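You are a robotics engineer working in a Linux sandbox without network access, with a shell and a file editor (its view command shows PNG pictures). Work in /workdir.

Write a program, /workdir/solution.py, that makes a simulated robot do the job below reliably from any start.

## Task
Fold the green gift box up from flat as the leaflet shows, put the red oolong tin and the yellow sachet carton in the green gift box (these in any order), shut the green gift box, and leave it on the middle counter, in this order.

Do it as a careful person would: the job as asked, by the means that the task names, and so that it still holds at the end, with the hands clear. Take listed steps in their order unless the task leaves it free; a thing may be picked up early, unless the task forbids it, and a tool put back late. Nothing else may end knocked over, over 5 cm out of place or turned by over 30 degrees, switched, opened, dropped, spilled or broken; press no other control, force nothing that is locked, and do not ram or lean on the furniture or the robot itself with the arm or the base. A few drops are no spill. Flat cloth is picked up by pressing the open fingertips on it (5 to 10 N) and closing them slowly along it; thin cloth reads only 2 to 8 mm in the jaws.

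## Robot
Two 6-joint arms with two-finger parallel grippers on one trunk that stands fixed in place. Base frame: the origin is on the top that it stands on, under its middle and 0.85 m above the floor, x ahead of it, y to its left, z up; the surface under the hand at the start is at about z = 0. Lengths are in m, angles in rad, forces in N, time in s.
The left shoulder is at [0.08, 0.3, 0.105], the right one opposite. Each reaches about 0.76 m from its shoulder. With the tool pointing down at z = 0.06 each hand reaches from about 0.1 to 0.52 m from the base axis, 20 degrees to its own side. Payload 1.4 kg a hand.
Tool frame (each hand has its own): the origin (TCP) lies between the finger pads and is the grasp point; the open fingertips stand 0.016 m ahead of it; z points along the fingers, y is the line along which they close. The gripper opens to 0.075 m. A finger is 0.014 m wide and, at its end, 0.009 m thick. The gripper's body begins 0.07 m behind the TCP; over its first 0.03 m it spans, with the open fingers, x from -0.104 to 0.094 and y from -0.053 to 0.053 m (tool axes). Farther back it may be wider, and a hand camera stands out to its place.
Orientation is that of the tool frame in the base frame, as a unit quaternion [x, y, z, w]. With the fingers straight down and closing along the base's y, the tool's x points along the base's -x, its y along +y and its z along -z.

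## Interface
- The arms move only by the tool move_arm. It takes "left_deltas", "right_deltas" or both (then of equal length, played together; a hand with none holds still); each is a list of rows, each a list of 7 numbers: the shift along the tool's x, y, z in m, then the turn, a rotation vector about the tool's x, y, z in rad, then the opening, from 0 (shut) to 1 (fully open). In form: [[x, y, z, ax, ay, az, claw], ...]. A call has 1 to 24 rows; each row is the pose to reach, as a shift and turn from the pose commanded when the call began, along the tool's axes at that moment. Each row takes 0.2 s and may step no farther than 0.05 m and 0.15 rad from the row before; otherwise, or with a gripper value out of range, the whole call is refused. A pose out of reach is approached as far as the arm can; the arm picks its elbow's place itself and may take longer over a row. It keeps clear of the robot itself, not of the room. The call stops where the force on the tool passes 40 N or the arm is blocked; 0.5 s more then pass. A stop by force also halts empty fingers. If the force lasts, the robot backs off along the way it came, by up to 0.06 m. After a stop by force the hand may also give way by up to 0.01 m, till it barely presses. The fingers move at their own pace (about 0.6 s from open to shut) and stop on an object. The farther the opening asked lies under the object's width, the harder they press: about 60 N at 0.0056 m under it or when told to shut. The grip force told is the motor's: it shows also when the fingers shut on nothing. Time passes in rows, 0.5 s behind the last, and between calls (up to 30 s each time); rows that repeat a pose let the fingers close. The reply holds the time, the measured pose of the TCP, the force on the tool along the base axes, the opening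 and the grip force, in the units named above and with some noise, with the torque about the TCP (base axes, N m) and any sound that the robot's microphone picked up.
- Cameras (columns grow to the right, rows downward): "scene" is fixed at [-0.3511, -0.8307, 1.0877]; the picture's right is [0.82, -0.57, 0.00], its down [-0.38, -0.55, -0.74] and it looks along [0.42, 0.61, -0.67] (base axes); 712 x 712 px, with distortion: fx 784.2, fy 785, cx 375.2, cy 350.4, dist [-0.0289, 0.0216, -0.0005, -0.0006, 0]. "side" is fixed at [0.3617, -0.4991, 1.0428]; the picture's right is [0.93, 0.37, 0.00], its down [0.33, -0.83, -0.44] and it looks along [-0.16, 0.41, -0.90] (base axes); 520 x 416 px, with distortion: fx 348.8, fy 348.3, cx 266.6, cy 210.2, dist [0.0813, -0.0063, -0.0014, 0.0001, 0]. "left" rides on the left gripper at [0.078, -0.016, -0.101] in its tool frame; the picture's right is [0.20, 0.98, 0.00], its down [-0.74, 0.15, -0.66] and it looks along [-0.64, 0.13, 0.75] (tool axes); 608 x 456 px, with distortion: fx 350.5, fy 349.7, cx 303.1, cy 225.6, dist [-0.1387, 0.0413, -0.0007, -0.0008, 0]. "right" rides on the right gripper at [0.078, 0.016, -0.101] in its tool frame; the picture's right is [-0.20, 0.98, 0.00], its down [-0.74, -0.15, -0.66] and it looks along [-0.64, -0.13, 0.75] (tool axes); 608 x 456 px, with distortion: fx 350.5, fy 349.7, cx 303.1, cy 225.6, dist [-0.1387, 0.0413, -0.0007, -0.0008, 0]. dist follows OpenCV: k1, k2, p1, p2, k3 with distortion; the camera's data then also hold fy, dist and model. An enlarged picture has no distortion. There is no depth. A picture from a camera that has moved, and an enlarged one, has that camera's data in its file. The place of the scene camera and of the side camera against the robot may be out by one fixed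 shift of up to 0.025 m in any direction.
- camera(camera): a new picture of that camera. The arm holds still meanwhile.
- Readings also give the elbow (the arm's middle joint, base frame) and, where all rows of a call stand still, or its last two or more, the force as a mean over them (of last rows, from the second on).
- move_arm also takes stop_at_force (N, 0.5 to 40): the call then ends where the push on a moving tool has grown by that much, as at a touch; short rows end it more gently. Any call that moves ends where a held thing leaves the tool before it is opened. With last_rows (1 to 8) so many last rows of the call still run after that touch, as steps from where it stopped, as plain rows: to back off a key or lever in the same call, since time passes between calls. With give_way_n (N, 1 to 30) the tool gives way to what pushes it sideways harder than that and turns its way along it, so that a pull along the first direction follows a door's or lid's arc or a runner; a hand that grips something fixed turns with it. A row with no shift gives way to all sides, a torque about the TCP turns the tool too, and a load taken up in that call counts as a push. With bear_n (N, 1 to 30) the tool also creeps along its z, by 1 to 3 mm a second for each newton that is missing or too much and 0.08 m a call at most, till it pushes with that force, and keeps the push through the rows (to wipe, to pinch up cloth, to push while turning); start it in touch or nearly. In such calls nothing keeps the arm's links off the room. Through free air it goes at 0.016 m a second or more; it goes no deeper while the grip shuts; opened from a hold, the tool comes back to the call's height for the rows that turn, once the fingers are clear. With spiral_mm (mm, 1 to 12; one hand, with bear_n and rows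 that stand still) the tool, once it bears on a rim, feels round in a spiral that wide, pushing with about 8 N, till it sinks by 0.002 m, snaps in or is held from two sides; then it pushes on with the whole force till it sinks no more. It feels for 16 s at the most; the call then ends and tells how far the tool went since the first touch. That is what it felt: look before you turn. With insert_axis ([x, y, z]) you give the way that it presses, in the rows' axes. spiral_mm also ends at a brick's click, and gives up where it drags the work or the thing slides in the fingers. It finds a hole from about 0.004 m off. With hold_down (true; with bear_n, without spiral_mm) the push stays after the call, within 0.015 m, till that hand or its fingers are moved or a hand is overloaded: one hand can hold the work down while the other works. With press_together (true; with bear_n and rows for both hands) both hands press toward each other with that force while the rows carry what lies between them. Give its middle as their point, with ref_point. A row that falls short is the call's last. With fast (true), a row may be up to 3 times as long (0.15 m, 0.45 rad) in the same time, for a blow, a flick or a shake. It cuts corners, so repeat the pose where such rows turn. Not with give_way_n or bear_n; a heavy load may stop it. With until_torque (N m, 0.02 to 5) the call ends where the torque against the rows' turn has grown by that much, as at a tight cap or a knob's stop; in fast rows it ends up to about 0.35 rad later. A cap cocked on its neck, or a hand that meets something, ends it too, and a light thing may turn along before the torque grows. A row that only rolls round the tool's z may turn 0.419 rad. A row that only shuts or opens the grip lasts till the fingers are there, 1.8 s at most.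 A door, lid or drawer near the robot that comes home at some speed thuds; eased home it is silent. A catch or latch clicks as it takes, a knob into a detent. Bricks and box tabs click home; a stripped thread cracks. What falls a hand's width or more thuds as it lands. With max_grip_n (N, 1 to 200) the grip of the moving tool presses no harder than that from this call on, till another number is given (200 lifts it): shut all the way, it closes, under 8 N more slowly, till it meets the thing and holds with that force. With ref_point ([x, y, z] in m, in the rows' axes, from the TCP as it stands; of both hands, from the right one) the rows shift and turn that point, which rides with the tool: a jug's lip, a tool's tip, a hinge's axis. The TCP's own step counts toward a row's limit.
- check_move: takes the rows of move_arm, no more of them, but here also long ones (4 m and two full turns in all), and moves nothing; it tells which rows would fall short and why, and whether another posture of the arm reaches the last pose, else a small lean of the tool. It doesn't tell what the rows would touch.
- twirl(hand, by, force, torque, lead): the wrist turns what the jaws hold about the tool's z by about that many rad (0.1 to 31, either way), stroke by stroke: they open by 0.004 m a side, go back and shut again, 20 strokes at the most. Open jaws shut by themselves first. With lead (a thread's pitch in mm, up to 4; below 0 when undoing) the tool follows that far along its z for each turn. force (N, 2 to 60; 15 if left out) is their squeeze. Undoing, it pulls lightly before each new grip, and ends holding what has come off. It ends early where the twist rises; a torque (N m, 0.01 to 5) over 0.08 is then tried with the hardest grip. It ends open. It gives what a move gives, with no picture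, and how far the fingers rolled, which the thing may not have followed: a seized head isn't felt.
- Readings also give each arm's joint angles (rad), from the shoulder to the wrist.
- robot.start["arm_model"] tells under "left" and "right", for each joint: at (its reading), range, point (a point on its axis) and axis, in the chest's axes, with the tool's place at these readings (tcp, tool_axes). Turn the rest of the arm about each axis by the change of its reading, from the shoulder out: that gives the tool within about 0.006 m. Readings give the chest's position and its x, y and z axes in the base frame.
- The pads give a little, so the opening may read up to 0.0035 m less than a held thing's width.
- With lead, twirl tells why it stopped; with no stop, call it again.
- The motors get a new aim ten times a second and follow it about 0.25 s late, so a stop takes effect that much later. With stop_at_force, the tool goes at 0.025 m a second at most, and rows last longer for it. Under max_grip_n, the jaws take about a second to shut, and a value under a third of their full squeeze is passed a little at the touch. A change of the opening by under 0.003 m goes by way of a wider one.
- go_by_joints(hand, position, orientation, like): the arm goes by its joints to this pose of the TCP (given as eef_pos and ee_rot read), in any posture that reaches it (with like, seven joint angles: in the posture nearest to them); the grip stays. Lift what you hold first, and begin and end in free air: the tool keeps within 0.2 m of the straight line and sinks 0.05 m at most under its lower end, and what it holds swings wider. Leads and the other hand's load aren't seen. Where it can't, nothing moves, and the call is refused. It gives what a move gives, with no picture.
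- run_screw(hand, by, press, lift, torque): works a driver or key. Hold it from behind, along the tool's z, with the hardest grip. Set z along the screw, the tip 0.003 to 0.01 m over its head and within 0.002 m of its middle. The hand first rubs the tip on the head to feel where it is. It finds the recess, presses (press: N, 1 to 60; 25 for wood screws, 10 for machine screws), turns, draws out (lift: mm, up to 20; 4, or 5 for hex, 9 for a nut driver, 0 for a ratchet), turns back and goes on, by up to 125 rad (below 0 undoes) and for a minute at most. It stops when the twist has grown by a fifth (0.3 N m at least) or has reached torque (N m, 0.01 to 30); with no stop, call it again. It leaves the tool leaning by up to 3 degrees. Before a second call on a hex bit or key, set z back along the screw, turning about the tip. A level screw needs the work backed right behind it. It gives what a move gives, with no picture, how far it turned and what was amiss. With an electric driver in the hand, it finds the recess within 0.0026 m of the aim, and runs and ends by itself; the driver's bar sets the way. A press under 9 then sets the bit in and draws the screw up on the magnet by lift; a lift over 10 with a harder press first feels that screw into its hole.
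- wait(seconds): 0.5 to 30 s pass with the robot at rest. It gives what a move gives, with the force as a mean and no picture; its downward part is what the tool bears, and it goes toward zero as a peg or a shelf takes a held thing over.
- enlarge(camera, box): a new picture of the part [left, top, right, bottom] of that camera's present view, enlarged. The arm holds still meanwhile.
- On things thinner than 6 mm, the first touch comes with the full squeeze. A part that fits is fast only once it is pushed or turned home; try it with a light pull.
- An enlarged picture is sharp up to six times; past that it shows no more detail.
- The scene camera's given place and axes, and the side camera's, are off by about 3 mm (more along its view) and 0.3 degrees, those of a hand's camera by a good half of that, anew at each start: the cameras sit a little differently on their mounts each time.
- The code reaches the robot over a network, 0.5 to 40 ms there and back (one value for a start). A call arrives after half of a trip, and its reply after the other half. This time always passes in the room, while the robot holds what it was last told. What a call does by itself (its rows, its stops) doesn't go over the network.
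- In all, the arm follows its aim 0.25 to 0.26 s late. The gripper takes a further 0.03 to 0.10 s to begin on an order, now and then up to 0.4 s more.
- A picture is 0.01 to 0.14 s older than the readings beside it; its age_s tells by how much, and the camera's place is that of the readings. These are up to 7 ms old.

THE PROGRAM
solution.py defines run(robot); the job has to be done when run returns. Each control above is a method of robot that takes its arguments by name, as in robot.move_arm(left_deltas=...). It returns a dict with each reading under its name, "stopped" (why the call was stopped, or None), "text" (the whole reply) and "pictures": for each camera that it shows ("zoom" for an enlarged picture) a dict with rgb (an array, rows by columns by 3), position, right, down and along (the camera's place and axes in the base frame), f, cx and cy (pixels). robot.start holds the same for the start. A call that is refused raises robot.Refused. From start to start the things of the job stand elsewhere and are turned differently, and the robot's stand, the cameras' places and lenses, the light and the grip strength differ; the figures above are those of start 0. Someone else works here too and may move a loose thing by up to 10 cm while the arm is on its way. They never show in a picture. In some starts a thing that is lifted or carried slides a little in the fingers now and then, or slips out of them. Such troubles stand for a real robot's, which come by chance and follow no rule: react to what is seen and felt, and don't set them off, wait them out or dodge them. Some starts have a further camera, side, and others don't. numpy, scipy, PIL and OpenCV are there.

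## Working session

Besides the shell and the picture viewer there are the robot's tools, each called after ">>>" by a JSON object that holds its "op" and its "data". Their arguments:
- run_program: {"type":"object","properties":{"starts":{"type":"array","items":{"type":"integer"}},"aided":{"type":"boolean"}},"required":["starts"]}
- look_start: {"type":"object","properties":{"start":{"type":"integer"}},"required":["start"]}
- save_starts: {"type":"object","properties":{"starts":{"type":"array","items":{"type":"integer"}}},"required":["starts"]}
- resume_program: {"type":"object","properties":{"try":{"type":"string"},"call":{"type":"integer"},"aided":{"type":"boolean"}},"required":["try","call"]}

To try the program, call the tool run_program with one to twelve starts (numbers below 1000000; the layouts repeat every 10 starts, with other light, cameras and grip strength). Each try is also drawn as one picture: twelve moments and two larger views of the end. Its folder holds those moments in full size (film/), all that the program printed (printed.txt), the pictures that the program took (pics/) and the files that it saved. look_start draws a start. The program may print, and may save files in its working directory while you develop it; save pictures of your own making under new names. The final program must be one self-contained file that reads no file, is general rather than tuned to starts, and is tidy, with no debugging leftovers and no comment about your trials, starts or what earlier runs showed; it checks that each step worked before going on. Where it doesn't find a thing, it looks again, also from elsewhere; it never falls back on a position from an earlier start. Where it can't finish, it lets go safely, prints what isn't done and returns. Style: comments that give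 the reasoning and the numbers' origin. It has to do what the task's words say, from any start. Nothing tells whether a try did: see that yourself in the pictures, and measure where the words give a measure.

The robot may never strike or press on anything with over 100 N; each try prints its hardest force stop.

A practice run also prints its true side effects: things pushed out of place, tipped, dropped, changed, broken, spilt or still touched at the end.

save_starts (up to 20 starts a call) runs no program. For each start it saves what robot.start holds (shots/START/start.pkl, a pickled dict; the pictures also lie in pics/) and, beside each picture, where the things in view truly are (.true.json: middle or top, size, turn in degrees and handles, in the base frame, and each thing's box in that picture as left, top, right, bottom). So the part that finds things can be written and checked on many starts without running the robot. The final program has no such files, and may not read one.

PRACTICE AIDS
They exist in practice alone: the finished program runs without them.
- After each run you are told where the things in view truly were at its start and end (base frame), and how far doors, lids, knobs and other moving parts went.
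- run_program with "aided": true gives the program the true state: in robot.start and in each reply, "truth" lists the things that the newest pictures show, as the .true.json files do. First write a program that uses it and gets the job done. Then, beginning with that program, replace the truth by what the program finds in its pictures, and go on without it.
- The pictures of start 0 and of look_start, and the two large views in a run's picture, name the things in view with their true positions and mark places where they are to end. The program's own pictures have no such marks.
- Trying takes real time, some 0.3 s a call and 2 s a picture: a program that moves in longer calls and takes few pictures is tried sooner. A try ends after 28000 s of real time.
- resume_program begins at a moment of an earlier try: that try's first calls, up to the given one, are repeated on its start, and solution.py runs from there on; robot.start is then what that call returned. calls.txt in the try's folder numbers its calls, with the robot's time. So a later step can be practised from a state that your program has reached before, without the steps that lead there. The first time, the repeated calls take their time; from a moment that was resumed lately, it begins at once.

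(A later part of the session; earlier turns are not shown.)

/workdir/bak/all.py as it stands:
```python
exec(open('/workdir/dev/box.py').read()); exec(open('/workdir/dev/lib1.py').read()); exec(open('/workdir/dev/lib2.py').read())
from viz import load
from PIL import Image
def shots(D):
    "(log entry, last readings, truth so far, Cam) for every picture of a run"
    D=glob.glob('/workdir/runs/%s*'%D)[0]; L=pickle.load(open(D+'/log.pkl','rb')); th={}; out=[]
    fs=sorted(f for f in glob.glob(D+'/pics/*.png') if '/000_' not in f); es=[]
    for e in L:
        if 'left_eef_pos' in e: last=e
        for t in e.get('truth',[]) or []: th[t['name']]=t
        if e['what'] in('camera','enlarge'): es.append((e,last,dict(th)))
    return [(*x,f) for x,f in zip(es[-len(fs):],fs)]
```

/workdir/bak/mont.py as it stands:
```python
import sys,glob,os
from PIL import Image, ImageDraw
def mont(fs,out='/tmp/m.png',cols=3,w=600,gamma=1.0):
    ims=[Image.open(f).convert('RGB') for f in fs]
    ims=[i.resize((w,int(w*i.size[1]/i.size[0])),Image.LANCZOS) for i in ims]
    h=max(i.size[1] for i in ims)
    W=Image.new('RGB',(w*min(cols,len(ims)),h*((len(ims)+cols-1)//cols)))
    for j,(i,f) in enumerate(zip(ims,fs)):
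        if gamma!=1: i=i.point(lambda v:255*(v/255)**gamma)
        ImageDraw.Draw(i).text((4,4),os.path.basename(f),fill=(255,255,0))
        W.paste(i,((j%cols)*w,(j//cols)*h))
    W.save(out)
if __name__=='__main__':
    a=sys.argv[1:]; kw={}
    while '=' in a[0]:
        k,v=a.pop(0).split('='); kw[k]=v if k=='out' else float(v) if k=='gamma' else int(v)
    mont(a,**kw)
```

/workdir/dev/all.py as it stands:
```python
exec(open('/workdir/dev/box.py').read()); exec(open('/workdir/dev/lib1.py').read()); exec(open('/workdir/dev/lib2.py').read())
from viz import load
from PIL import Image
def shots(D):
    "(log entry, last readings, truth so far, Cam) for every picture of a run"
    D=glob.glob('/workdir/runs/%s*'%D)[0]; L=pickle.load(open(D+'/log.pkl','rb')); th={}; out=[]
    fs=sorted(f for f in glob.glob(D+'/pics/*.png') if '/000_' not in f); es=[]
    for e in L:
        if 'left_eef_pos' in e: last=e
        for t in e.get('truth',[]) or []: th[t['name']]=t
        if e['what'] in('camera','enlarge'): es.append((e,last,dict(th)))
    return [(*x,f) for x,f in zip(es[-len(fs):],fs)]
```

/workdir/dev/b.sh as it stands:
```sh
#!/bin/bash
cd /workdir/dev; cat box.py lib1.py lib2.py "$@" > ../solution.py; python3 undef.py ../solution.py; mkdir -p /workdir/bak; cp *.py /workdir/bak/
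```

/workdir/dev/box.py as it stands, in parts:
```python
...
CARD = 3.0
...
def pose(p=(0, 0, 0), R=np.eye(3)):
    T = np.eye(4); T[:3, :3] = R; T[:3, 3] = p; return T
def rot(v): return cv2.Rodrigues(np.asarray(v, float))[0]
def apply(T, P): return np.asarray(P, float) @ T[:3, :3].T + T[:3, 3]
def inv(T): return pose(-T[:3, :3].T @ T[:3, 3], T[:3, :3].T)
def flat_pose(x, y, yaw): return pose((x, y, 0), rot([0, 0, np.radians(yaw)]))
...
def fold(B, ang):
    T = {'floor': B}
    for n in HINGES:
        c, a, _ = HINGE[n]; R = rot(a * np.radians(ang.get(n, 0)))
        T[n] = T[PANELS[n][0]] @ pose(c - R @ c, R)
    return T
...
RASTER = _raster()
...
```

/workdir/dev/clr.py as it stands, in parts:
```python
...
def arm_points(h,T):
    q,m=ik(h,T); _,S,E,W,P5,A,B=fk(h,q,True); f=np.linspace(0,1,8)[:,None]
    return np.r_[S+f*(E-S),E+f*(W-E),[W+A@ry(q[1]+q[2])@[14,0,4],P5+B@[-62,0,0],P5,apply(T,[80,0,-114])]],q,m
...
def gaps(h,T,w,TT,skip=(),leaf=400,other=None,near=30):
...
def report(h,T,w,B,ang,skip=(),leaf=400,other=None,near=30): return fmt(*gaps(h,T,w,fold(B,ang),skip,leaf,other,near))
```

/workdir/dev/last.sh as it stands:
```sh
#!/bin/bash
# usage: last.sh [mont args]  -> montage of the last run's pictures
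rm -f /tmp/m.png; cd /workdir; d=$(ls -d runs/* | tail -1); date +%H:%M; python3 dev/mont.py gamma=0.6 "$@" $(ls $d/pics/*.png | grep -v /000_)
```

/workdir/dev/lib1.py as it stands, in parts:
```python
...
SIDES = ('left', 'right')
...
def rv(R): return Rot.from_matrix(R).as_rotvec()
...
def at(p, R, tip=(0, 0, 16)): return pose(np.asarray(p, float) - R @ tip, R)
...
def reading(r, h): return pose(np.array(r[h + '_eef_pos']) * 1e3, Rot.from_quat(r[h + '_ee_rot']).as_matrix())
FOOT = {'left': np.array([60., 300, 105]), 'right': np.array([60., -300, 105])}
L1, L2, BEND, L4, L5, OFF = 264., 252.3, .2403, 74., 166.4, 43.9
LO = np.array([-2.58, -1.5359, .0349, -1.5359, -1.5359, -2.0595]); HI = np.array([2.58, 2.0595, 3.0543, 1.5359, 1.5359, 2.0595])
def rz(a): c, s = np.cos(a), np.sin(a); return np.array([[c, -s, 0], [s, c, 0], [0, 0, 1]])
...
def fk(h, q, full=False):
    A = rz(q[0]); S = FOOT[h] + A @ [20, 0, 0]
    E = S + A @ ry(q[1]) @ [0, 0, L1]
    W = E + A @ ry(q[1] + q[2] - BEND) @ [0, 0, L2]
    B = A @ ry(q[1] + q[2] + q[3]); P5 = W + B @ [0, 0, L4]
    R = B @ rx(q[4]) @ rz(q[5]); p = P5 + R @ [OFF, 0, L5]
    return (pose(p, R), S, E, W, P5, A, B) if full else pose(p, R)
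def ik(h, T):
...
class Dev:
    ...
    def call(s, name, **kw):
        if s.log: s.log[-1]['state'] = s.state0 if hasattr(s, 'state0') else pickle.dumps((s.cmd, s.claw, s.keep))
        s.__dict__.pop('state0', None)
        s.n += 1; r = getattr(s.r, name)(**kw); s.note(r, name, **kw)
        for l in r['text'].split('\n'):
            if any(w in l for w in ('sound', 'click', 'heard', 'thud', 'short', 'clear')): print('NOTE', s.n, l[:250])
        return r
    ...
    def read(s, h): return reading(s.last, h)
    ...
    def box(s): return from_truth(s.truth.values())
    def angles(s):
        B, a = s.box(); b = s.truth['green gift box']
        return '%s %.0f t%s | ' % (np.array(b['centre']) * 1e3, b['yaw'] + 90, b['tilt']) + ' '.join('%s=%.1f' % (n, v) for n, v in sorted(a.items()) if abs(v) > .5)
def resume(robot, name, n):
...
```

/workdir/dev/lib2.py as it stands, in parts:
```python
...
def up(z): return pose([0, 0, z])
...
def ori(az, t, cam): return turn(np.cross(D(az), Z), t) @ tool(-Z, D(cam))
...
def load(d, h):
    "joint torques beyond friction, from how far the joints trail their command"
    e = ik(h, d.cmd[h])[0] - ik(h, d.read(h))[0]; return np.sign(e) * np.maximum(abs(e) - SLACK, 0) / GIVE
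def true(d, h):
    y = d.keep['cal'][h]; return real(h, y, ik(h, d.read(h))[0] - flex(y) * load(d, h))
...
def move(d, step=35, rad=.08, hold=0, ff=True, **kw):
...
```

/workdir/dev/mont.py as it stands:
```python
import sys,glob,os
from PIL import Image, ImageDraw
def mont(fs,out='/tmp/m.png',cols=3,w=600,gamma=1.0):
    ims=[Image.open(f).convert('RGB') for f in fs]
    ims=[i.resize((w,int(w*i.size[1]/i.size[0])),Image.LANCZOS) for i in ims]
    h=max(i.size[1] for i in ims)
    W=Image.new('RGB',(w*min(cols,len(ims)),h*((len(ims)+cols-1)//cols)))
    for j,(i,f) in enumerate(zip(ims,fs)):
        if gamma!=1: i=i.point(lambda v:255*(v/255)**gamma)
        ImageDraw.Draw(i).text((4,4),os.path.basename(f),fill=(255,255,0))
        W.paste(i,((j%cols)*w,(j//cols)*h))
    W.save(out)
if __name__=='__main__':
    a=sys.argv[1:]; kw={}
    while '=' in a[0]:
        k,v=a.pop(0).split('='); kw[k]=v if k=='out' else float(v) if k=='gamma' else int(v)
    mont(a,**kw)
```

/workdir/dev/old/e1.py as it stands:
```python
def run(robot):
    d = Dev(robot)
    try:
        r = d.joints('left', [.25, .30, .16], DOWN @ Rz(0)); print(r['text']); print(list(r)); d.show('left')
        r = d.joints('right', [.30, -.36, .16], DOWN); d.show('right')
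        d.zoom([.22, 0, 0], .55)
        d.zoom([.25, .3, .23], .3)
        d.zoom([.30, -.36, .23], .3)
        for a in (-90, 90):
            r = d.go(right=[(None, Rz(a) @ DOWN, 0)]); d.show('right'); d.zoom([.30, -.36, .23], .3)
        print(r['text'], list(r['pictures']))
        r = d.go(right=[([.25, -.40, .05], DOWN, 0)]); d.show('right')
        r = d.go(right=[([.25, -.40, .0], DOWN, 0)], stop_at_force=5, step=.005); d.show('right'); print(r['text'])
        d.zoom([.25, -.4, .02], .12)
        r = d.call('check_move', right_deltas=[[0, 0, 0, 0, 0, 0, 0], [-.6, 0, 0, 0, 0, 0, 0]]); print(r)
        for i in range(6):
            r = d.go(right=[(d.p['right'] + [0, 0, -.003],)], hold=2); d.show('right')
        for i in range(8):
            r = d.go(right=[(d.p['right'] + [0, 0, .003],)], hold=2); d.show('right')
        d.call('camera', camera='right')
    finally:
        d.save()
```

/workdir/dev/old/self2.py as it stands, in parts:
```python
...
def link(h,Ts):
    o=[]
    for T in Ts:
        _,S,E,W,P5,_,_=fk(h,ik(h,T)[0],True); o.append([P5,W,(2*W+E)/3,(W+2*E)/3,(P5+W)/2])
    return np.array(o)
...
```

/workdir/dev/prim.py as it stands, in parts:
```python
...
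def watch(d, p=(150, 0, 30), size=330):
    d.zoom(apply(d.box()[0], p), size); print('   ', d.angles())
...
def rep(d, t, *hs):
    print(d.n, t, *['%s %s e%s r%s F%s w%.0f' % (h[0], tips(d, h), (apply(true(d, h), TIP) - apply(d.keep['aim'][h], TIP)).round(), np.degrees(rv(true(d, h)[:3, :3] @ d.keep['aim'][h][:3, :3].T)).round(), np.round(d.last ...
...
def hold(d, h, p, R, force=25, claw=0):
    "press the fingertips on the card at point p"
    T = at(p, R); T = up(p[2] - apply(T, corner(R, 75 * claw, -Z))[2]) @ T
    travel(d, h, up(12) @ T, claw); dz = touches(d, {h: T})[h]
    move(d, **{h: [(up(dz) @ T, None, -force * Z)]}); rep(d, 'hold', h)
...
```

>>> {"op": "resume_program", "data": {"try": "035_start9", "call": 61, "aided": true}}

```text
start 9: the program ran to its end; ended at 135 s after 20 calls; force stops 0; side effects: gift box right inner is still touched; picture: runs/037_start9/film.png
truly, at the start (base frame, m): green gift box middle [0.133, 0.069, 0.002], turned -102.0 degrees; red oolong tin middle [0.289, 0.321, 0.009], turned 114.0 degrees; green gift box inside top [0.137, 0.068, 0.003], turned -102.0 degrees; yellow sachet carton middle [0.372, -0.156, 0.009], turned 23.0 degrees; middle counter top [0.23, 0.02, 0.0], turned -90.0 degrees; gift box leaflet middle [0.504, 0.117, 0.133], turned -90.0 degrees; green gift box left lid wing middle [0.311, 0.128, 0.002], turned to 0.0 degrees (shut 90.0, open 0.0); green gift box left back ear middle [0.233, 0.153, 0.002], turned to 0.0 degrees (shut 90.0, open 0.0); green gift box left inner wall middle [0.17, 0.246, 0.002], turned to -0.0 degrees (shut 90.0, open 0.0); green gift box left wall top middle [0.163, 0.213, 0.002], turned to -0.0 degrees (shut 90.0, open 0.0); green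 gift box left outer wall middle [0.156, 0.18, 0.002], turned to -0.0 degrees (shut 90.0, open 0.0); green gift box right lid wing middle [0.273, -0.057, 0.002], turned to 0.0 degrees (shut 90.0, open 0.0); green gift box tuck flap middle [0.367, 0.02, 0.002], turned to -0.0 degrees (shut 90.0, open 0.0); green gift box lid middle [0.292, 0.035, 0.002], turned to -0.0 degrees (shut 90.0, open 0.0); green gift box back wall middle [0.213, 0.052, 0.002], turned to -0.0 degrees (shut 90.0, open 0.0); green gift box right back ear middle [0.191, -0.048, 0.002], turned to 0.0 degrees (shut 90.0, open 0.0)
truly, at the end (base frame, m): green gift box middle [0.22, 0.044, 0.002], turned -90.0 degrees; red oolong tin middle [0.289, 0.321, 0.009], turned 114.0 degrees; green gift box inside top [0.224, 0.044, 0.004], turned -90.0 degrees; yellow sachet carton middle [0.372, -0.156, 0.009], turned 23.0 degrees; middle counter top [0.23, 0.02, 0.0], turned -90.0 degrees; green gift box right inner wall middle [0.221, -0.137, 0.002], turned to 0.5 degrees (shut 90.0, open 0.0); green gift box right wall top middle [0.221, -0.104, 0.002], turned to 0.6 degrees (shut 90.0, open 0.0); green gift box right outer wall middle [0.22, -0.07, 0.002], turned to -1.5 degrees (shut 90.0, open 0.0); green gift box right back ear middle [0.297, -0.058, 0.017], turned to 0.8 degrees (shut 90.0, open 0.0); green gift box right front ear middle [0.14, -0.059, 0.003], turned to 1.3 degrees (shut 90.0, open 0.0); green gift box tuck flap middle [0.424, 0.046, 0.1], turned to 45.0 degrees (shut 90.0, open 0.0); green gift box lid middle [0.37, 0.045, 0.053], turned to -2.0 degrees (shut 90.0, open 0.0); green gift box left lid wing middle [0.37, 0.139, 0.052], turned to 0.3 degrees (shut 90.0, open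 0.0); green gift box right lid wing middle [0.372, -0.049, 0.05], turned to -9.9 degrees (shut 90.0, open 0.0); green gift box back wall middle [0.298, 0.045, 0.017], turned to 28.0 degrees (shut 90.0, open 0.0); green gift box left back ear middle [0.297, 0.147, 0.015], turned to -1.4 degrees (shut 90.0, open 0.0)
truly, parts that move: green gift box left lid wing turns from 90 (shut) to 0 (open) degrees: 0 at the start, 0 to 0.3 on the way, 0.3 at the end; green gift box left back ear turns from 90 (shut) to 0 (open) degrees: 0 at the start, -1.5 to 0 on the way, -1.4 at the end; green gift box left inner wall turns from 90 (shut) to 0 (open) degrees: -0 at the start, -0 to -0 on the way, -0 at the end; green gift box left wall top turns from 90 (shut) to 0 (open) degrees: -0 at the start, -0 to 0.2 on the way, 0.2 at the end; green gift box left outer wall turns from 90 (shut) to 0 (open) degrees: -0 at the start, -0 to 0.9 on the way, 0.4 at the end; green gift box right lid wing turns from 90 (shut) to 0 (open) degrees: 0 at the start, -9.9 to 0 on the way, -9.9 at the end; green gift box tuck flap turns from 90 (shut) to 0 (open) degrees: -0 at the start, -0 to 61.6 on the way, 45 at the end; green gift box lid turns from 90 (shut) to 0 (open) degrees: -0 at the start, -2.2 to 3.4 on the way, -2 at the end
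    [221.  45.   8.] 1 t3 | back=40.8 bearL=-1.5 bearR=0.8 fearR=1.3 innerR=0.7 lid=2.8 outerL=0.8 outerR=1.3 topR=0.9 tuck=61.6 wingR=-9.9
64 drag l [163.1 -10.4 134.6] e[-2.  2.  1.] r[-0.  1.  0.] F[-6.  6. -3.] w2 [221.  45.   8.] 1 t3 | back=40.8 bearL=-1.5 bearR=0.8 fearR=1.3 innerR=0.7 lid=2.8 outerL=0.8 outerR=1.3 topR=0.9 tuck=61.6 wingR=-9.9
    [220.  44.   2.] 0 t0 | back=37.2 bearL=-1.5 bearR=0.8 fearR=1.3 innerR=0.7 lid=0.9 outerL=0.8 outerR=-1.5 topR=0.9 tuck=50.0 wingR=-9.9
68 touch right -3.9 F9
69 hold r [  10.8 -189.8    3.1] e[ 1.  0. -0.] r[ 0. -0.  0.] F[ 4.  2. 10.] w0 [220.  44.   2.] 0 t0 | back=37.2 bearL=-1.5 bearR=0.8 fearR=1.3 lid=0.9 outerL=0.8 outerR=-1.5 topR=0.6 tuck=50.0 wingR=-9.9
    [220.  44.   2.] 0 t0 | back=28.0 bearL=-1.5 bearR=0.8 fearR=1.3 lid=-2.1 outerL=0.8 outerR=-1.5 topR=0.6 tuck=45.0 wingR=-9.9
73 70 l [105.1  24.  130.4] e[-11.   4.  -2.] r[ 1.  2. -0.] F[ 6. -3.  2.] w0 [220.  44.   2.] 0 t0 | back=28.0 bearL=-1.5 bearR=0.8 fearR=1.3 lid=-2.1 outerL=0.8 outerR=-1.5 topR=0.6 tuck=45.0 wingR=-9.9
    [220.  44.   2.] 0 t0 | back=28.0 bearL=-1.5 bearR=0.8 fearR=1.3 lid=-2.1 outerR=-1.5 topR=0.6 tuck=45.0 wingR=-9.9
75 110 l [  5.7  19.8 132.3] e[-7. -0. -2.] r[ 0.  1. -0.] F[ 4. -3.  3.] w0 [220.  44.   2.] 0 t0 | back=28.0 bearL=-1.5 bearR=0.8 fearR=1.3 lid=-2.1 outerR=-1.5 topR=0.6 tuck=45.0 wingR=-9.9
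    [220.  44.   2.] 0 t0 | back=28.0 bearL=-1.5 bearR=0.8 fearL=1.2 fearR=1.3 lid=-2.1 outerR=-1.5 topR=0.6 tuck=45.0 wingR=-9.9
77 152 l [-67.4  20.1  68.4] e[-3.  0. -1.] r[-0.  0. -1.] F[ 2. -3.  2.] w0 [220.  44.   2.] 0 t0 | back=28.0 bearL=-1.5 bearR=0.8 fearL=1.2 fearR=1.3 lid=-2.1 outerR=-1.5 topR=0.6 tuck=45.0 wingR=-9.9
    [220.  44.   2.] 0 t0 | back=28.0 bearL=-1.4 bearR=0.8 fearL=1.2 fearR=1.3 lid=-2.0 outerR=-1.5 topR=0.6 tuck=45.0 wingR=-9.9
```

```bash
cd /workdir/dev; ./last.sh cols=3 w=500
```

```text
11:26
```

View /tmp/m.png

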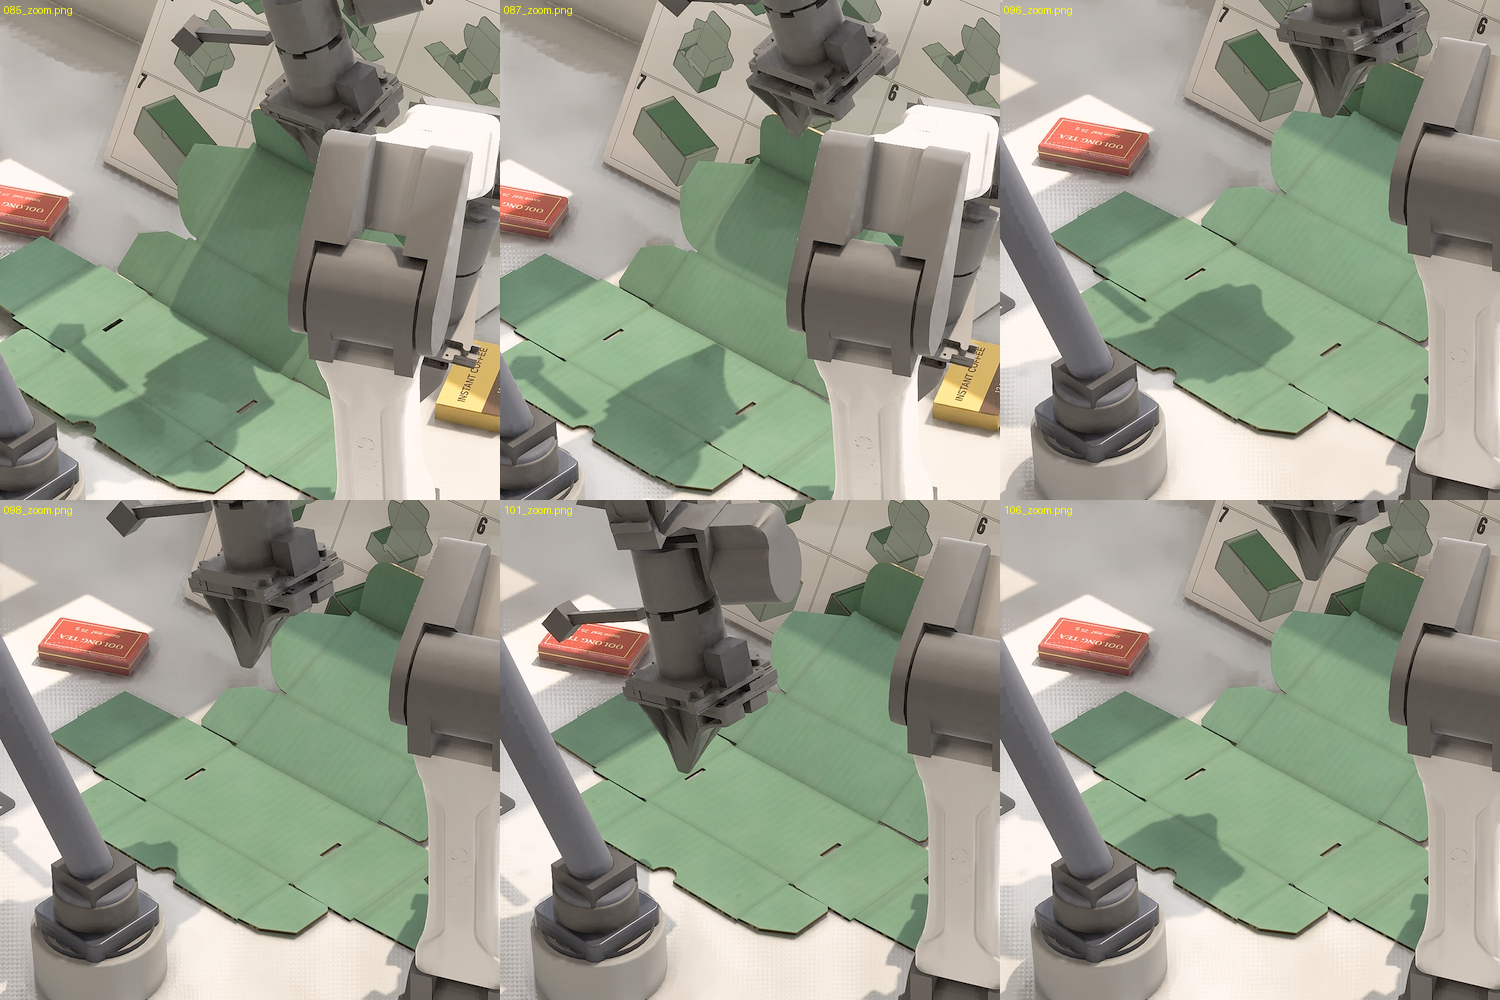

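```bash
cd /workdir/dev; cat > t.py <<'EOF'
from clr import *
d=resume(None,'037_start9',64); B,a=d.box(); print(d.angles())
T=true(d,'left'); G=inv(fold(B,a)['tuck'])@T; print(G.round(2))
for hp,R in (((-38,-35,3),ori(90,35,270)),((-38,-35,3),ori(70,35,250)),((-40,-50,3),ori(80,40,260))):
  H=at(apply(B,hp),R)
  for b,ph,ps in ((41,44,105),(70,52,100),(110,52,95),(150,52,95)):
    an=dict(back=b,lid=ph-b,tuck=ps-ph); T=fold(B,an)['tuck']@G
    print(b,T[:3,3],report('left',T,3,B,an,skip=('tuck',),other=('right',H,0)),'|',report('right',H,0,B,an,skip=('floor','front')))
EOF
python3 t.py
```

```text
[221.  45.   8.] 1 t3 | back=40.8 bearL=-1.5 bearR=0.8 fearR=1.3 innerR=0.7 lid=2.8 outerL=0.8 outerR=1.3 topR=0.9 tuck=61.6 wingR=-9.9Traceback (most recent call last):
  File "/workdir/dev/t.py", line 3, in <module>
    T=true(d,'left'); G=inv(fold(B,a)['tuck'])@T; print(G.round(2))
  File "<string>", line 22, in true
TypeError: load() takes 1 positional argument but 2 were given
```

```bash
cd /workdir/dev; sed -i 's/from viz import load/from viz import load as loadpic/' all.py; python3 t.py
```

```text
[221.  45.   8.] 1 t3 | back=40.8 bearL=-1.5 bearR=0.8 fearR=1.3 innerR=0.7 lid=2.8 outerL=0.8 outerR=1.3 topR=0.9 tuck=61.6 wingR=-9.9
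[[ -0.1   0.   -1.  253.4]
 [  1.   -0.   -0.1  -8.5]
 [ -0.   -1.   -0.    1.7]
 [  0.    0.    0.    1. ]]
41 [379.4  39.3 150.6] q[-46  24  71  69  -6  46] tuck:2 lid:23 | q[ 63  -1 136  14 -15 -23] floor:22 front:22 table:25 innerR:29
70 [347.4  38.7 178. ] q[-48  23  64  80  -3  43] tuck:2 ik:20 lid:24 other:37 | q[ 63  -1 136  14 -15 -23] floor:22 front:22 table:25 innerR:29
110 [309.2  38.1 178.5] q[-51  21  67  83   0  39] tuck:2 other:11 ik:12 lid:24 | q[ 63  -1 136  14 -15 -23] floor:22 front:22 table:25 wingR:28
150 [277.2  37.5 151.7] q[-55  15  81  75  -1  35] other:-30 tuck:2 lid:24 ik:34 | q[ 63  -1 136  14 -15 -23] wingR:15 floor:22 lid:22 front:22
41 [379.4  39.3 150.6] q[-46  24  71  69  -6  46] tuck:2 lid:23 | q[ 68  -3 138  10  -1  -2] front:22 floor:22 table:25 innerR:30
70 [347.4  38.7 178. ] q[-48  23  64  80  -3  43] tuck:2 ik:20 lid:24 | q[ 68  -3 138  10  -1  -2] front:22 floor:22 table:25 innerR:30
110 [309.2  38.1 178.5] q[-51  21  67  83   0  39] tuck:2 ik:12 lid:24 other:34 | q[ 68  -3 138  10  -1  -2] front:22 floor:22 table:25 innerR:30
150 [277.2  37.5 151.7] q[-55  15  81  75  -1  35] other:-5 tuck:2 lid:24 ik:34 | q[ 68  -3 138  10  -1  -2] front:22 floor:22 table:25 lid:26
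41 [379.4  39.3 150.6] q[-46  24  71  69  -6  46] tuck:2 lid:23 | q[ 63  -9 146   5 -11 -13] innerR:17 outerR:18 fearR:18 floor:19
70 [347.4  38.7 178. ] q[-48  23  64  80  -3  43] tuck:2 ik:20 lid:24 | q[ 63  -9 146   5 -11 -13] innerR:17 outerR:18 fearR:18 floor:19
110 [309.2  38.1 178.5] q[-51  21  67  83   0  39] tuck:2 ik:12 lid:24 other:29 | q[ 63  -9 146   5 -11 -13] innerR:17 outerR:18 fearR:18 floor:19
150 [277.2  37.5 151.7] q[-55  15  81  75  -1  35] other:-12 tuck:2 lid:24 ik:34 | q[ 63  -9 146   5 -11 -13] innerR:17 outerR:18 fearR:18 floor:19
```

```bash
cd /workdir/dev; cat >> clr.py <<'EOF'
def best(h,B,pts,states,skip,oris=None,w=0,n=4,leaf=400):
    "holder poses with most room; states: (angles, other pose, other width)"
    k='left' if h=='right' else 'right'; out=[]; TT=[fold(B,s[0]) for s in states]
    for p in pts:
        for o in oris or [(az,t,(az+180+c)%360) for az in range(0,360,20) for t in (15,28,40) for c in (-60,-30,0,30,60)]:
            H=at(apply(B,p),B[:3,:3]@ori(*o))
            if ik(h,H)[1]<.15: continue
            lo=(99,'')
            for T,s in zip(TT,states):
                g=gaps(h,H,w,T,skip,leaf,None if s[1] is None else (k,s[1],s[2]))[0]
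                for m in g:
                    v=g[m]+(12 if m!='other' else 0)
                    if v<lo[0]: lo=(v,m)
                if out and len(out)>n and lo[0]<out[n][0]: break
            out.append((round(lo[0],1),lo[1],p,o)); out.sort(key=lambda x:-x[0])
    for x in out[:n]: print(x)
EOF
cat > t.py <<'EOF'
from clr import *
d=resume(None,'037_start9',64); B,a=d.box()
T=true(d,'left'); G=inv(fold(B,a)['tuck'])@T; S=[]
for b,ph,ps in ((150,52,95),(110,52,95)):
    an=dict(back=b,lid=ph-b,tuck=ps-ph); S.append((an,fold(B,an)['tuck']@G,3))
best('right',B,[(-38,-20,3),(-38,-45,3)],S,('floor','front'))
EOF
time python3 t.py
```

```text
(np.float64(34.2), 'floor', (-38, -45, 3), (60, 28, 300))
(np.float64(34.0), 'post', (-38, -45, 3), (20, 28, 230))
(np.float64(32.3), 'other', (-38, -20, 3), (40, 28, 250))
(np.float64(31.4), 'front', (-38, -45, 3), (40, 40, 220))
real	0m2.549s
user	0m2.099s
sys	0m0.656s
```

```bash
cd /workdir/dev; cat > e17.py <<'EOF'
FROM = ('037_start9', 64)
def job(d):
    h = 'left'; B, a = d.box(); B = flat_pose(221, 45, 1)
    G = pose([253.4, -8.5, 1.5], np.array([[0, 0, -1.], [1, 0, 0], [0, -1, 0]]))
    hold(d, 'right', apply(B, [-38, -25, 3]), B[:3, :3] @ ori(40, 28, 250), force=20)
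    def P(b, ph, ps): return fold(B, dict(back=b, lid=ph - b, tuck=ps - ph))['tuck'] @ G
    s0 = np.array([41, 44, 105.])
    for s in ((70, 52, 100), (100, 52, 95), (125, 52, 95), (150, 52, 95)):
        move(d, step=10, left=[P(*(s0 + f * (np.array(s) - s0))) for f in (.25, .5, .75, 1)]); watch(d, (30, 0, 70), 380); rep(d, s, h); s0 = np.array(s)
    d.call('wait', seconds=7)
    s = (90, 40, 105); move(d, step=10, left=[P(*(s0 + f * (np.array(s) - s0))) for f in (.25, .5, .75, 1)]); watch(d, (30, 0, 70), 380); rep(d, s, h)
    A = d.keep['aim'][h]; move(d, left=[(A, .5), (A, .5)]); watch(d, (30, 0, 70), 380)
EOF
./b.sh prim.py e17.py
```

```text
built
```

>>> {"op": "resume_program", "data": {"try": "037_start9", "call": 64, "aided": true}}

```text
start 9: the program ran to its end; ended at 105 s after 1 calls; force stops 0; side effects: gift box flap is still touched; picture: runs/038_start9/film.png
truly, at the start (base frame, m): green gift box middle [0.133, 0.069, 0.002], turned -102.0 degrees; red oolong tin middle [0.289, 0.321, 0.009], turned 114.0 degrees; green gift box inside top [0.137, 0.068, 0.003], turned -102.0 degrees; yellow sachet carton middle [0.372, -0.156, 0.009], turned 23.0 degrees; middle counter top [0.23, 0.02, 0.0], turned -90.0 degrees; gift box leaflet middle [0.504, 0.117, 0.133], turned -90.0 degrees; green gift box left lid wing middle [0.311, 0.128, 0.002], turned to 0.0 degrees (shut 90.0, open 0.0); green gift box left back ear middle [0.233, 0.153, 0.002], turned to 0.0 degrees (shut 90.0, open 0.0); green gift box left inner wall middle [0.17, 0.246, 0.002], turned to -0.0 degrees (shut 90.0, open 0.0); green gift box left wall top middle [0.163, 0.213, 0.002], turned to -0.0 degrees (shut 90.0, open 0.0); green gift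 box left outer wall middle [0.156, 0.18, 0.002], turned to -0.0 degrees (shut 90.0, open 0.0); green gift box right lid wing middle [0.273, -0.057, 0.002], turned to 0.0 degrees (shut 90.0, open 0.0); green gift box tuck flap middle [0.367, 0.02, 0.002], turned to -0.0 degrees (shut 90.0, open 0.0); green gift box lid middle [0.292, 0.035, 0.002], turned to -0.0 degrees (shut 90.0, open 0.0); green gift box back wall middle [0.213, 0.052, 0.002], turned to -0.0 degrees (shut 90.0, open 0.0); green gift box right back ear middle [0.191, -0.048, 0.002], turned to 0.0 degrees (shut 90.0, open 0.0)
truly, at the end (base frame, m): green gift box middle [0.22, 0.046, 0.008], turned -89.0 degrees; red oolong tin middle [0.289, 0.321, 0.009], turned 114.0 degrees; green gift box inside top [0.224, 0.046, 0.01], turned -89.0 degrees; yellow sachet carton middle [0.372, -0.156, 0.009], turned 23.0 degrees; middle counter top [0.23, 0.02, 0.0], turned -90.0 degrees; green gift box tuck flap middle [0.382, 0.041, 0.144], turned to 61.5 degrees (shut 90.0, open 0.0); green gift box lid middle [0.353, 0.043, 0.084], turned to 2.8 degrees (shut 90.0, open 0.0); green gift box right inner wall middle [0.223, -0.135, 0.002], turned to 0.7 degrees (shut 90.0, open 0.0); green gift box right wall top middle [0.222, -0.102, 0.002], turned to 0.9 degrees (shut 90.0, open 0.0); green gift box right lid wing middle [0.357, -0.05, 0.076], turned to -9.9 degrees (shut 90.0, open 0.0); green gift box right outer wall middle [0.222, -0.068, 0.003], turned to 1.3 degrees (shut 90.0, open 0.0); green gift box left lid wing middle [0.352, 0.138, 0.089], turned to 0.3 degrees (shut 90.0, open 0.0); green gift box right back ear middle [0.295, -0.057, 0.023], turned to 0.8 degrees (shut 90.0, open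 0.0); green gift box back wall middle [0.295, 0.046, 0.029], turned to 40.8 degrees (shut 90.0, open 0.0); green gift box right front ear middle [0.141, -0.058, 0.003], turned to 1.3 degrees (shut 90.0, open 0.0); gift box leaflet middle [0.504, 0.117, 0.133], turned -90.0 degrees
truly, parts that move: green gift box left lid wing turns from 90 (shut) to 0 (open) degrees: 0 at the start, 0 to 0.3 on the way, 0.3 at the end; green gift box left back ear turns from 90 (shut) to 0 (open) degrees: 0 at the start, -1.5 to 0 on the way, -1.5 at the end; green gift box left inner wall turns from 90 (shut) to 0 (open) degrees: -0 at the start, -0 to -0 on the way, -0 at the end; green gift box left wall top turns from 90 (shut) to 0 (open) degrees: -0 at the start, -0 to -0 on the way, -0 at the end; green gift box left outer wall turns from 90 (shut) to 0 (open) degrees: -0 at the start, -0 to 0.9 on the way, 0.8 at the end; green gift box right lid wing turns from 90 (shut) to 0 (open) degrees: 0 at the start, -9.9 to 0 on the way, -9.9 at the end; green gift box tuck flap turns from 90 (shut) to 0 (open) degrees: -0 at the start, -0 to 61.6 on the way, 61.5 at the end; green gift box lid turns from 90 (shut) to 0 (open) degrees: -0 at the start, -0 to 3.4 on the way, 2.8 at the end
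NOTE 65 right hand out of reach, approached as far as the arm can: row 5 (row 5: the arm would meet the other arm; short by 0.007 m and 0.035 rad)
FAILED Short() [('run', 380), ('job', 387), ('hold', 344), ('travel', 308), ('move', 291), ('go', 223)]
```

```bash
cd /workdir/dev; cat > t.py <<'EOF'
from clr import *
d0=resume(None,'037_start9',64); L=pickle.load(open('/workdir/runs/038_start9/log.pkl','rb')); e=L[-1]
print(e['text'][:600])
for i,r in enumerate(e['kw']['right_deltas'][:8]):
    T=d0.cmd['right']@pose(np.array(r[:3])*1e3,rot(r[3:6]))
    print(i+1,T[:3,3],report('right',T,0,d0.box()[0],{},other=('left',d0.cmd['left'],3)))
    A,q,m=arm_points('right',T); A2=arm_points('left',d0.cmd['left'])[0]
    print('   W',A[16],'m5',A[17],'P5',A[18],'cam',A[19])
print('left W',A2[16],'m5',A2[17],'P5',A2[18],'cam',A2[19],d0.cmd['left'][:3,3])
EOF
python3 t.py
```

```text
time_s: 105.2
left_eef_pos: [0.3809, 0.0298, 0.1587]
left_ee_rot: [0.698, 0.694, 0.07, 0.164]
left_wrist_force: [-5.1, 5.4, -4.1]
left_wrist_torque: [-0.1, 0.0, 0.07]
left_gripper_width: 0.0017
left_finger_force: 49.4
left_joint angles: [0.833, 0.4, 0.0, 1.244, 1.173, 1.724, -0.77]
left_elbow: [0.1411, 0.2085, 0.3469]
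right_eef_pos: [0.2378, -0.1353, 0.1032]
right_ee_rot: [-0.417, 0.903, 0.062, 0.077]
right_wrist_force: [-1.8, -2.9, -1.6]
right_wrist_torque: [0.0, 0.08, 0.07]
right_gripper_width: 0.0
right_finger_force: 44.9
right_joint angles: [0.719, -0.113, 0.0, 2.004, 1.068, 1.496, -0.138]
1 [ 215.1 -193.3  104.5] q[ 25 -12 120  69 -14 -11] own:27
   W [ 256.  -209.3  329.4] m5 [ 316.1 -181.5  273.2] P5 [ 259.9 -207.5  270. ] cam [ 156.9 -267.1  207.3]
2 [ 230.6 -175.6  101.9] q[ 30 -10 119  65 -11 -10] 
   W [ 254.2 -188.9  329.8] m5 [ 315.8 -153.6  278.2] P5 [ 262.4 -184.2  270.8] cam [ 168.2 -250.5  201.4]
3 [ 235.2 -161.1  102.1] q[ 34  -9 117  63  -8  -9] other:27
   W [ 250.1 -170.7  331.1] m5 [ 310.4 -129.7  281.6] P5 [ 259.7 -164.2  272.4] cam [ 172.6 -237.3  200.4]
4 [ 238.5 -144.9  102.3] q[ 39  -8 116  61  -5  -8] other:13
   W [ 244.2 -152.4  331.9] m5 [ 302.5 -105.7  284.6] P5 [ 254.9 -143.9  273.6] cam [ 175.5 -222.9  199. ]
5 [ 240.1 -127.4  102.6] q[ 43  -6 115  60  -3  -7] other:5
   W [ 236.5 -134.3  332.3] m5 [292.2 -82.  287.2] P5 [ 248.  -123.5  274.5] cam [ 176.8 -207.5  197.3]
6 [ 239.9 -108.7  102.9] q[ 48  -5 114  58   0  -6] other:-0
   W [ 226.9 -116.6  332.3] m5 [279.5 -58.7 289.4] P5 [ 239.  -103.2  274.9] cam [ 176.2 -191.4  195.1]
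7 [237.6 -89.  103.3] q[ 52  -4 112  56   3  -5] other:-6
   W [215.4 -99.3 331.9] m5 [264.4 -36.  291.3] P5 [227.8 -83.3 275. ] cam [ 173.7 -174.8  192.5]
8 [233.1 -68.5 103.7] q[ 57  -2 111  54   5  -4] other:-2
   W [202.2 -82.7 331. ] m5 [246.9 -14.4 292.8] P5 [214.5 -64.  274.7] cam [ 169.2 -157.7  189.5]
left W [313.2  22.8 374.7] m5 [366.3 -35.4 337.5] P5 [326.5   8.2 318.5] cam [347.1 124.9 255. ] [380.8  31.9 157. ]
```

```bash
cd /workdir/dev; cat > lib3.py <<'EOF'
def _spin(k, a):
    R = np.zeros((len(a), 3, 3)); i, j = (k + 1) % 3, (k + 2) % 3
    R[:, k, k] = 1; R[:, i, i] = R[:, j, j] = np.cos(a); R[:, j, i] = np.sin(a); R[:, i, j] = -np.sin(a); return R
def _hand():
    finger = [(x, r, 16 - b, r + 1) for b, r, back, n in ((4, 4, 3, 2), (13, 4, 8, 2), (24, 4.5, 19, 3), (37, 7, 30, 3), (52, 9, 45, 4), (68, 11, 77, 5)) for x in np.linspace(-back, 7 - r, n)]
    body = [(x, y, -79, 15) for x in np.linspace(-90, -4, 5) for y in (-35, -12, 12, 35)]
    body += [(-44, 0, z, 34) for z in (-112, -140)] + [(80, 0, -114, 30), (15, 0, -115, 16), (42, 0, -115, 16)]
    return np.array(finger, float), np.array(body, float)
FINGER, PALM = _hand()
RADII = np.r_[FINGER[:, 3], FINGER[:, 3], PALM[:, 3], 35, 44, 62, [38] * 10, [48] * 2]
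NHAND = 2 * len(FINGER) + len(PALM)
def balls(h, Q, w):
    "centres of the balls that stand for arm and hand, for each row of joint angles; w is the opening"
    Q = np.atleast_2d(Q); A = _spin(2, Q[:, 0]); link = lambda a: A @ _spin(1, a)
    S = FOOT[h] + A[:, :, 0] * 20; E = S + link(Q[:, 1])[:, :, 2] * L1; W = E + link(Q[:, 1] + Q[:, 2] - BEND)[:, :, 2] * L2
    B = link(Q[:, 1:4].sum(1)); P5 = W + B[:, :, 2] * L4; R = B @ _spin(0, Q[:, 4]) @ _spin(2, Q[:, 5])
    F = FINGER[:, :3] + [0, w / 2, 0]; H = np.r_[F, F * [1, -1, 1], PALM[:, :3]] + [OFF, 0, L5]
    arm = [P5, P5 - 62 * B[:, :, 0], W + link(Q[:, 1] + Q[:, 2]) @ [14, 0, 4]] + [W + f * (E - W) for f in (.2, .4, .6, .8, 1)] + [E + f * (S - E) for f in (.2, .4, .6, .8, 1)] + [0 * S + FOOT[h] - z * Z for z in (35, 70)]
    return np.concatenate([P5[:, None] + H @ R.transpose(0, 2, 1), np.stack(arm, 1)], 1)
FAR = np.array([cv2.distanceTransform(np.pad((RASTER[::4, ::4] != i).astype(np.uint8), 80, constant_values=1), cv2.DIST_L2, 5) for i in range(len(NAMES))])
def apart(P, Q, rp, rq):
    return (np.sqrt(np.maximum((P * P).sum(-1)[..., None] + (Q * Q).sum(-1)[..., None, :] - 2 * P @ np.swapaxes(Q, -1, -2), 0)) - rq).min(-1) - rp
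def room(h, Q, w, world):
    "gap from each ball to each obstacle, by name"
    P = balls(h, Q, w)[:, :NHAND + 8]; r = RADII[:NHAND + 8]; out = {}
    for i, n in enumerate(NAMES):
        L = apply(inv(world['box'][n]), P)
        side = FAR[i][np.clip(L[..., 1] + 310, 0, 619).astype(int), np.clip(L[..., 0] + 200, 0, 559).astype(int)]
        out[n] = np.hypot(side, np.maximum(abs(L[..., 2] - CARD / 2) - CARD / 2, 0)) - r
    for n, (T, half) in world['items'].items(): out[n] = np.linalg.norm(np.maximum(abs(apply(inv(T), P)) - half, 0), axis=-1) - r
    out['counter'] = P[..., 2] - r
    out['leaflet'] = (world['leaflet'] + .45 * P[..., 2] - P[..., 0]) * .91 - r - 5
    out['post'] = np.hypot(P[..., 0] + .3 * np.maximum(P[..., 2] - 100, 0), P[..., 1]) - r - np.where(P[..., 2] - r < 80, 55, 35)
    own = balls(h, Q, w)[:, -5:]; out['own arm'] = apart(P[:, :NHAND], own, r[:NHAND], RADII[-5:]) - 8
    for k, (q, width) in world['arms'].items():
        if k != h: out['other arm'] = apart(P, balls(k, q, width), r, RADII) - 8
    return out
def least(gaps): return np.min([g.min(1) for g in gaps.values()], 0)
def plan(h, q0, q1, w, world, want=14):
    "joint path with room all along: straight if that will do, else bent at two points found by random search"
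    f = np.linspace(0, 1, 31); reach = np.array([300, 350, 300, 240, 170, 80.])
    def paths(V):
        K = np.concatenate([np.zeros((len(V), 1, 6)), V, np.zeros((len(V), 1, 6))], 1)
        bend = np.array([np.interp(f, [0, .2, .5, .8, 1], e) for e in np.eye(5)])
        return q0 + f[:, None] * (q1 - q0) + np.einsum('kf,nkj->nfj', bend, K)
    ends = np.minimum(least(room(h, [q0, q1], w, world)), want)
    def cost(V):
        Q = paths(V); gap = least(room(h, Q.reshape(-1, 6), w, world)).reshape(len(V), -1)
        step = np.linalg.norm(np.diff(Q, axis=1) * reach, axis=2); s = np.c_[np.zeros(len(V)), np.cumsum(step, 1)]
        need = np.minimum(want, np.minimum(ends[0] + .12 * s, ends[1] + .12 * (s[:, -1:] - s)))
        lack = np.maximum(need - gap, 0) + 300 * np.maximum(np.maximum(LO + .05 - Q, Q - HI + .05), 0).sum(2)
        return s[:, -1] + (lack[:, 1:] * (step + 10)).sum(1) * 2, lack.max(1)
    rng = np.random.default_rng(0); V = np.zeros((1, 3, 6)); c, lack = cost(V); spread = np.ones((3, 6)) * 70 / reach
    for it in range(30):
        if lack[0] < 1 and (it == 0 or it > 4): break
        U = V[0] + (rng.normal(size=(24, 3, 6)) * .6 + rng.normal(size=(24, 1, 6)) * .8) * spread * rng.choice([.15, .4, 1], (24, 1, 1))
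        U = np.r_[V[:1], U, V[:1] * .85]; c, lack = cost(U); o = np.argsort(c); V, lack = U[o], lack[o]
    return paths(V[:1])[0], lack[0]
def scene(d, B=None, ang=None):
    b, a = d.box(); items = {}
    for n in ('red oolong tin', 'yellow sachet carton'):
        t = d.truth[n]; items[n] = (pose(np.array(t['centre']) * 1e3, rz(np.radians(t['yaw']))), np.array(t['size']) * 500)
    return dict(box=fold(b if B is None else B, a if ang is None else ang), items=items, leaflet=d.keep.get('leaflet', 400), arms={k: (ik(k, d.keep.get('aim', {}).get(k, d.read(k)))[0], 75 * d.claw[k]) for k in SIDES})
def travel(d, h, T, claw=None, up=None):
    A = d.keep.get('aim', {}).get(h, true(d, h)); c = d.claw[h] if claw is None else claw; t = time.process_time()
    Q, lack = plan(h, ik(h, A)[0], ik(h, T)[0], 75 * max(c, d.claw[h]), scene(d))
    if lack > 3: print('!! tight route', h, '%.0f' % lack, '%.1fs' % (time.process_time() - t))
    Ts = [fk(h, q) for q in Q]; keep = [Ts[0]]
    for a, b in zip(Ts[1:], Ts[2:]):
        if np.linalg.norm(b[:3, 3] - keep[-1][:3, 3]) > 34 or np.linalg.norm(rv(b[:3, :3].T @ keep[-1][:3, :3])) > .11: keep.append(a)
    return move(d, rad=.115, **{h: [(K, c) for K in keep[1:] + [T]]})
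def tell(h, T, w, world, skip=(), near=12):
    q, m = ik(h, T); g = room(h, q, w, world); tips = np.r_[FINGER[:, 2], FINGER[:, 2]] > -near - 1
    o = {n: (np.r_[v[0, :len(tips)][~tips], v[0, len(tips):]] if n in skip or n == 'counter' else v[0]).min() for n, v in g.items()}; o['ik'] = m * 150
    return o, 'q%s ' % np.degrees(q).round().astype(int) + ' '.join('%s:%.0f' % x for x in sorted(o.items(), key=lambda x: x[1])[:4] if x[1] < 30)
EOF
sed -i 's/cat box.py lib1.py lib2.py/cat box.py lib1.py lib2.py lib3.py/' b.sh
sed -i "s#exec(open('/workdir/dev/lib2.py').read())#exec(open('/workdir/dev/lib2.py').read()); exec(open('/workdir/dev/lib3.py').read())#" all.py
cat > t.py <<'EOF'
from all import *
d=resume(None,'037_start9',64); B=flat_pose(221,45,1); W=scene(d); print(d.truth['red oolong tin'])
T=up(12)@at(apply(B,[-38,-25,3]),ori(40,28,250)); t=time.time()
Q,l=plan('right',ik('right',d.keep['aim']['right'])[0],ik('right',T)[0],0,W); print(l,time.time()-t)
for q in Q[::3]: print(fk('right',q)[:3,3],tell('right',fk('right',q),0,W)[1])
L=pickle.load(open('/workdir/runs/038_start9/log.pkl','rb')); W['arms']['left']=(ik('left',reading(L[-1],'left'))[0],2); print(tell('right',reading(L[-1],'right'),0,W)[1])
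L=pickle.load(open('/workdir/runs/036_start9/log.pkl','rb')); print(tell('right',reading(L[-1],'right'),0,W)[1])
EOF
python3 t.py
```

```text
{'name': 'red oolong tin', 'centre': [0.289, 0.321, 0.009], 'size': [0.088, 0.052, 0.017], 'yaw': 114.0, 'tilt': 0, 'foot_top_z': [0.0, 0.017]}
0.0 1.2690064907073975
[ 214.2 -186.3   76.9] q[ 26 -14 128  59 -14  -8] own arm:16
[ 171.5 -107.3  118.4] q[ 31 -14 126  59 -38  11] 
[130.3 -57.9 190.3] q[ 35 -13 124  58 -61  31] 
[120.2 -48.1 187.9] q[ 41 -15 123  57 -52  44] 
[113.4 -37.6 187.9] q[ 47 -18 121  56 -43  58] 
[109.5 -26.5 191.5] q[ 53 -20 120  55 -33  71] 
[120.8 -29.  188.9] q[ 55 -18 115  55 -27  46] 
[142.3 -28.8 189.9] q[ 58 -17 110  55 -21  20] other arm:25
[170.9 -23.6 199.1] q[ 60 -15 105  55 -16  -5] other arm:26
[181.7   6.7 111.5] q[ 69  -4 113  42   0  -1] 
[177.7  14.5  29.1] q[ 77   7 121  29  16   4] floor:8 front:11
q[ 41  -7 115  61  -4  -8] other arm:4
q[ 36 -27 136  65 -12   2] own arm:-21
```

```bash
cd /workdir/dev; sed -i 's/RADII\[-5:\]) - 8/RADII[-5:]) + 10/' lib3.py; ./b.sh prim.py e17.py
```

```text
built
```

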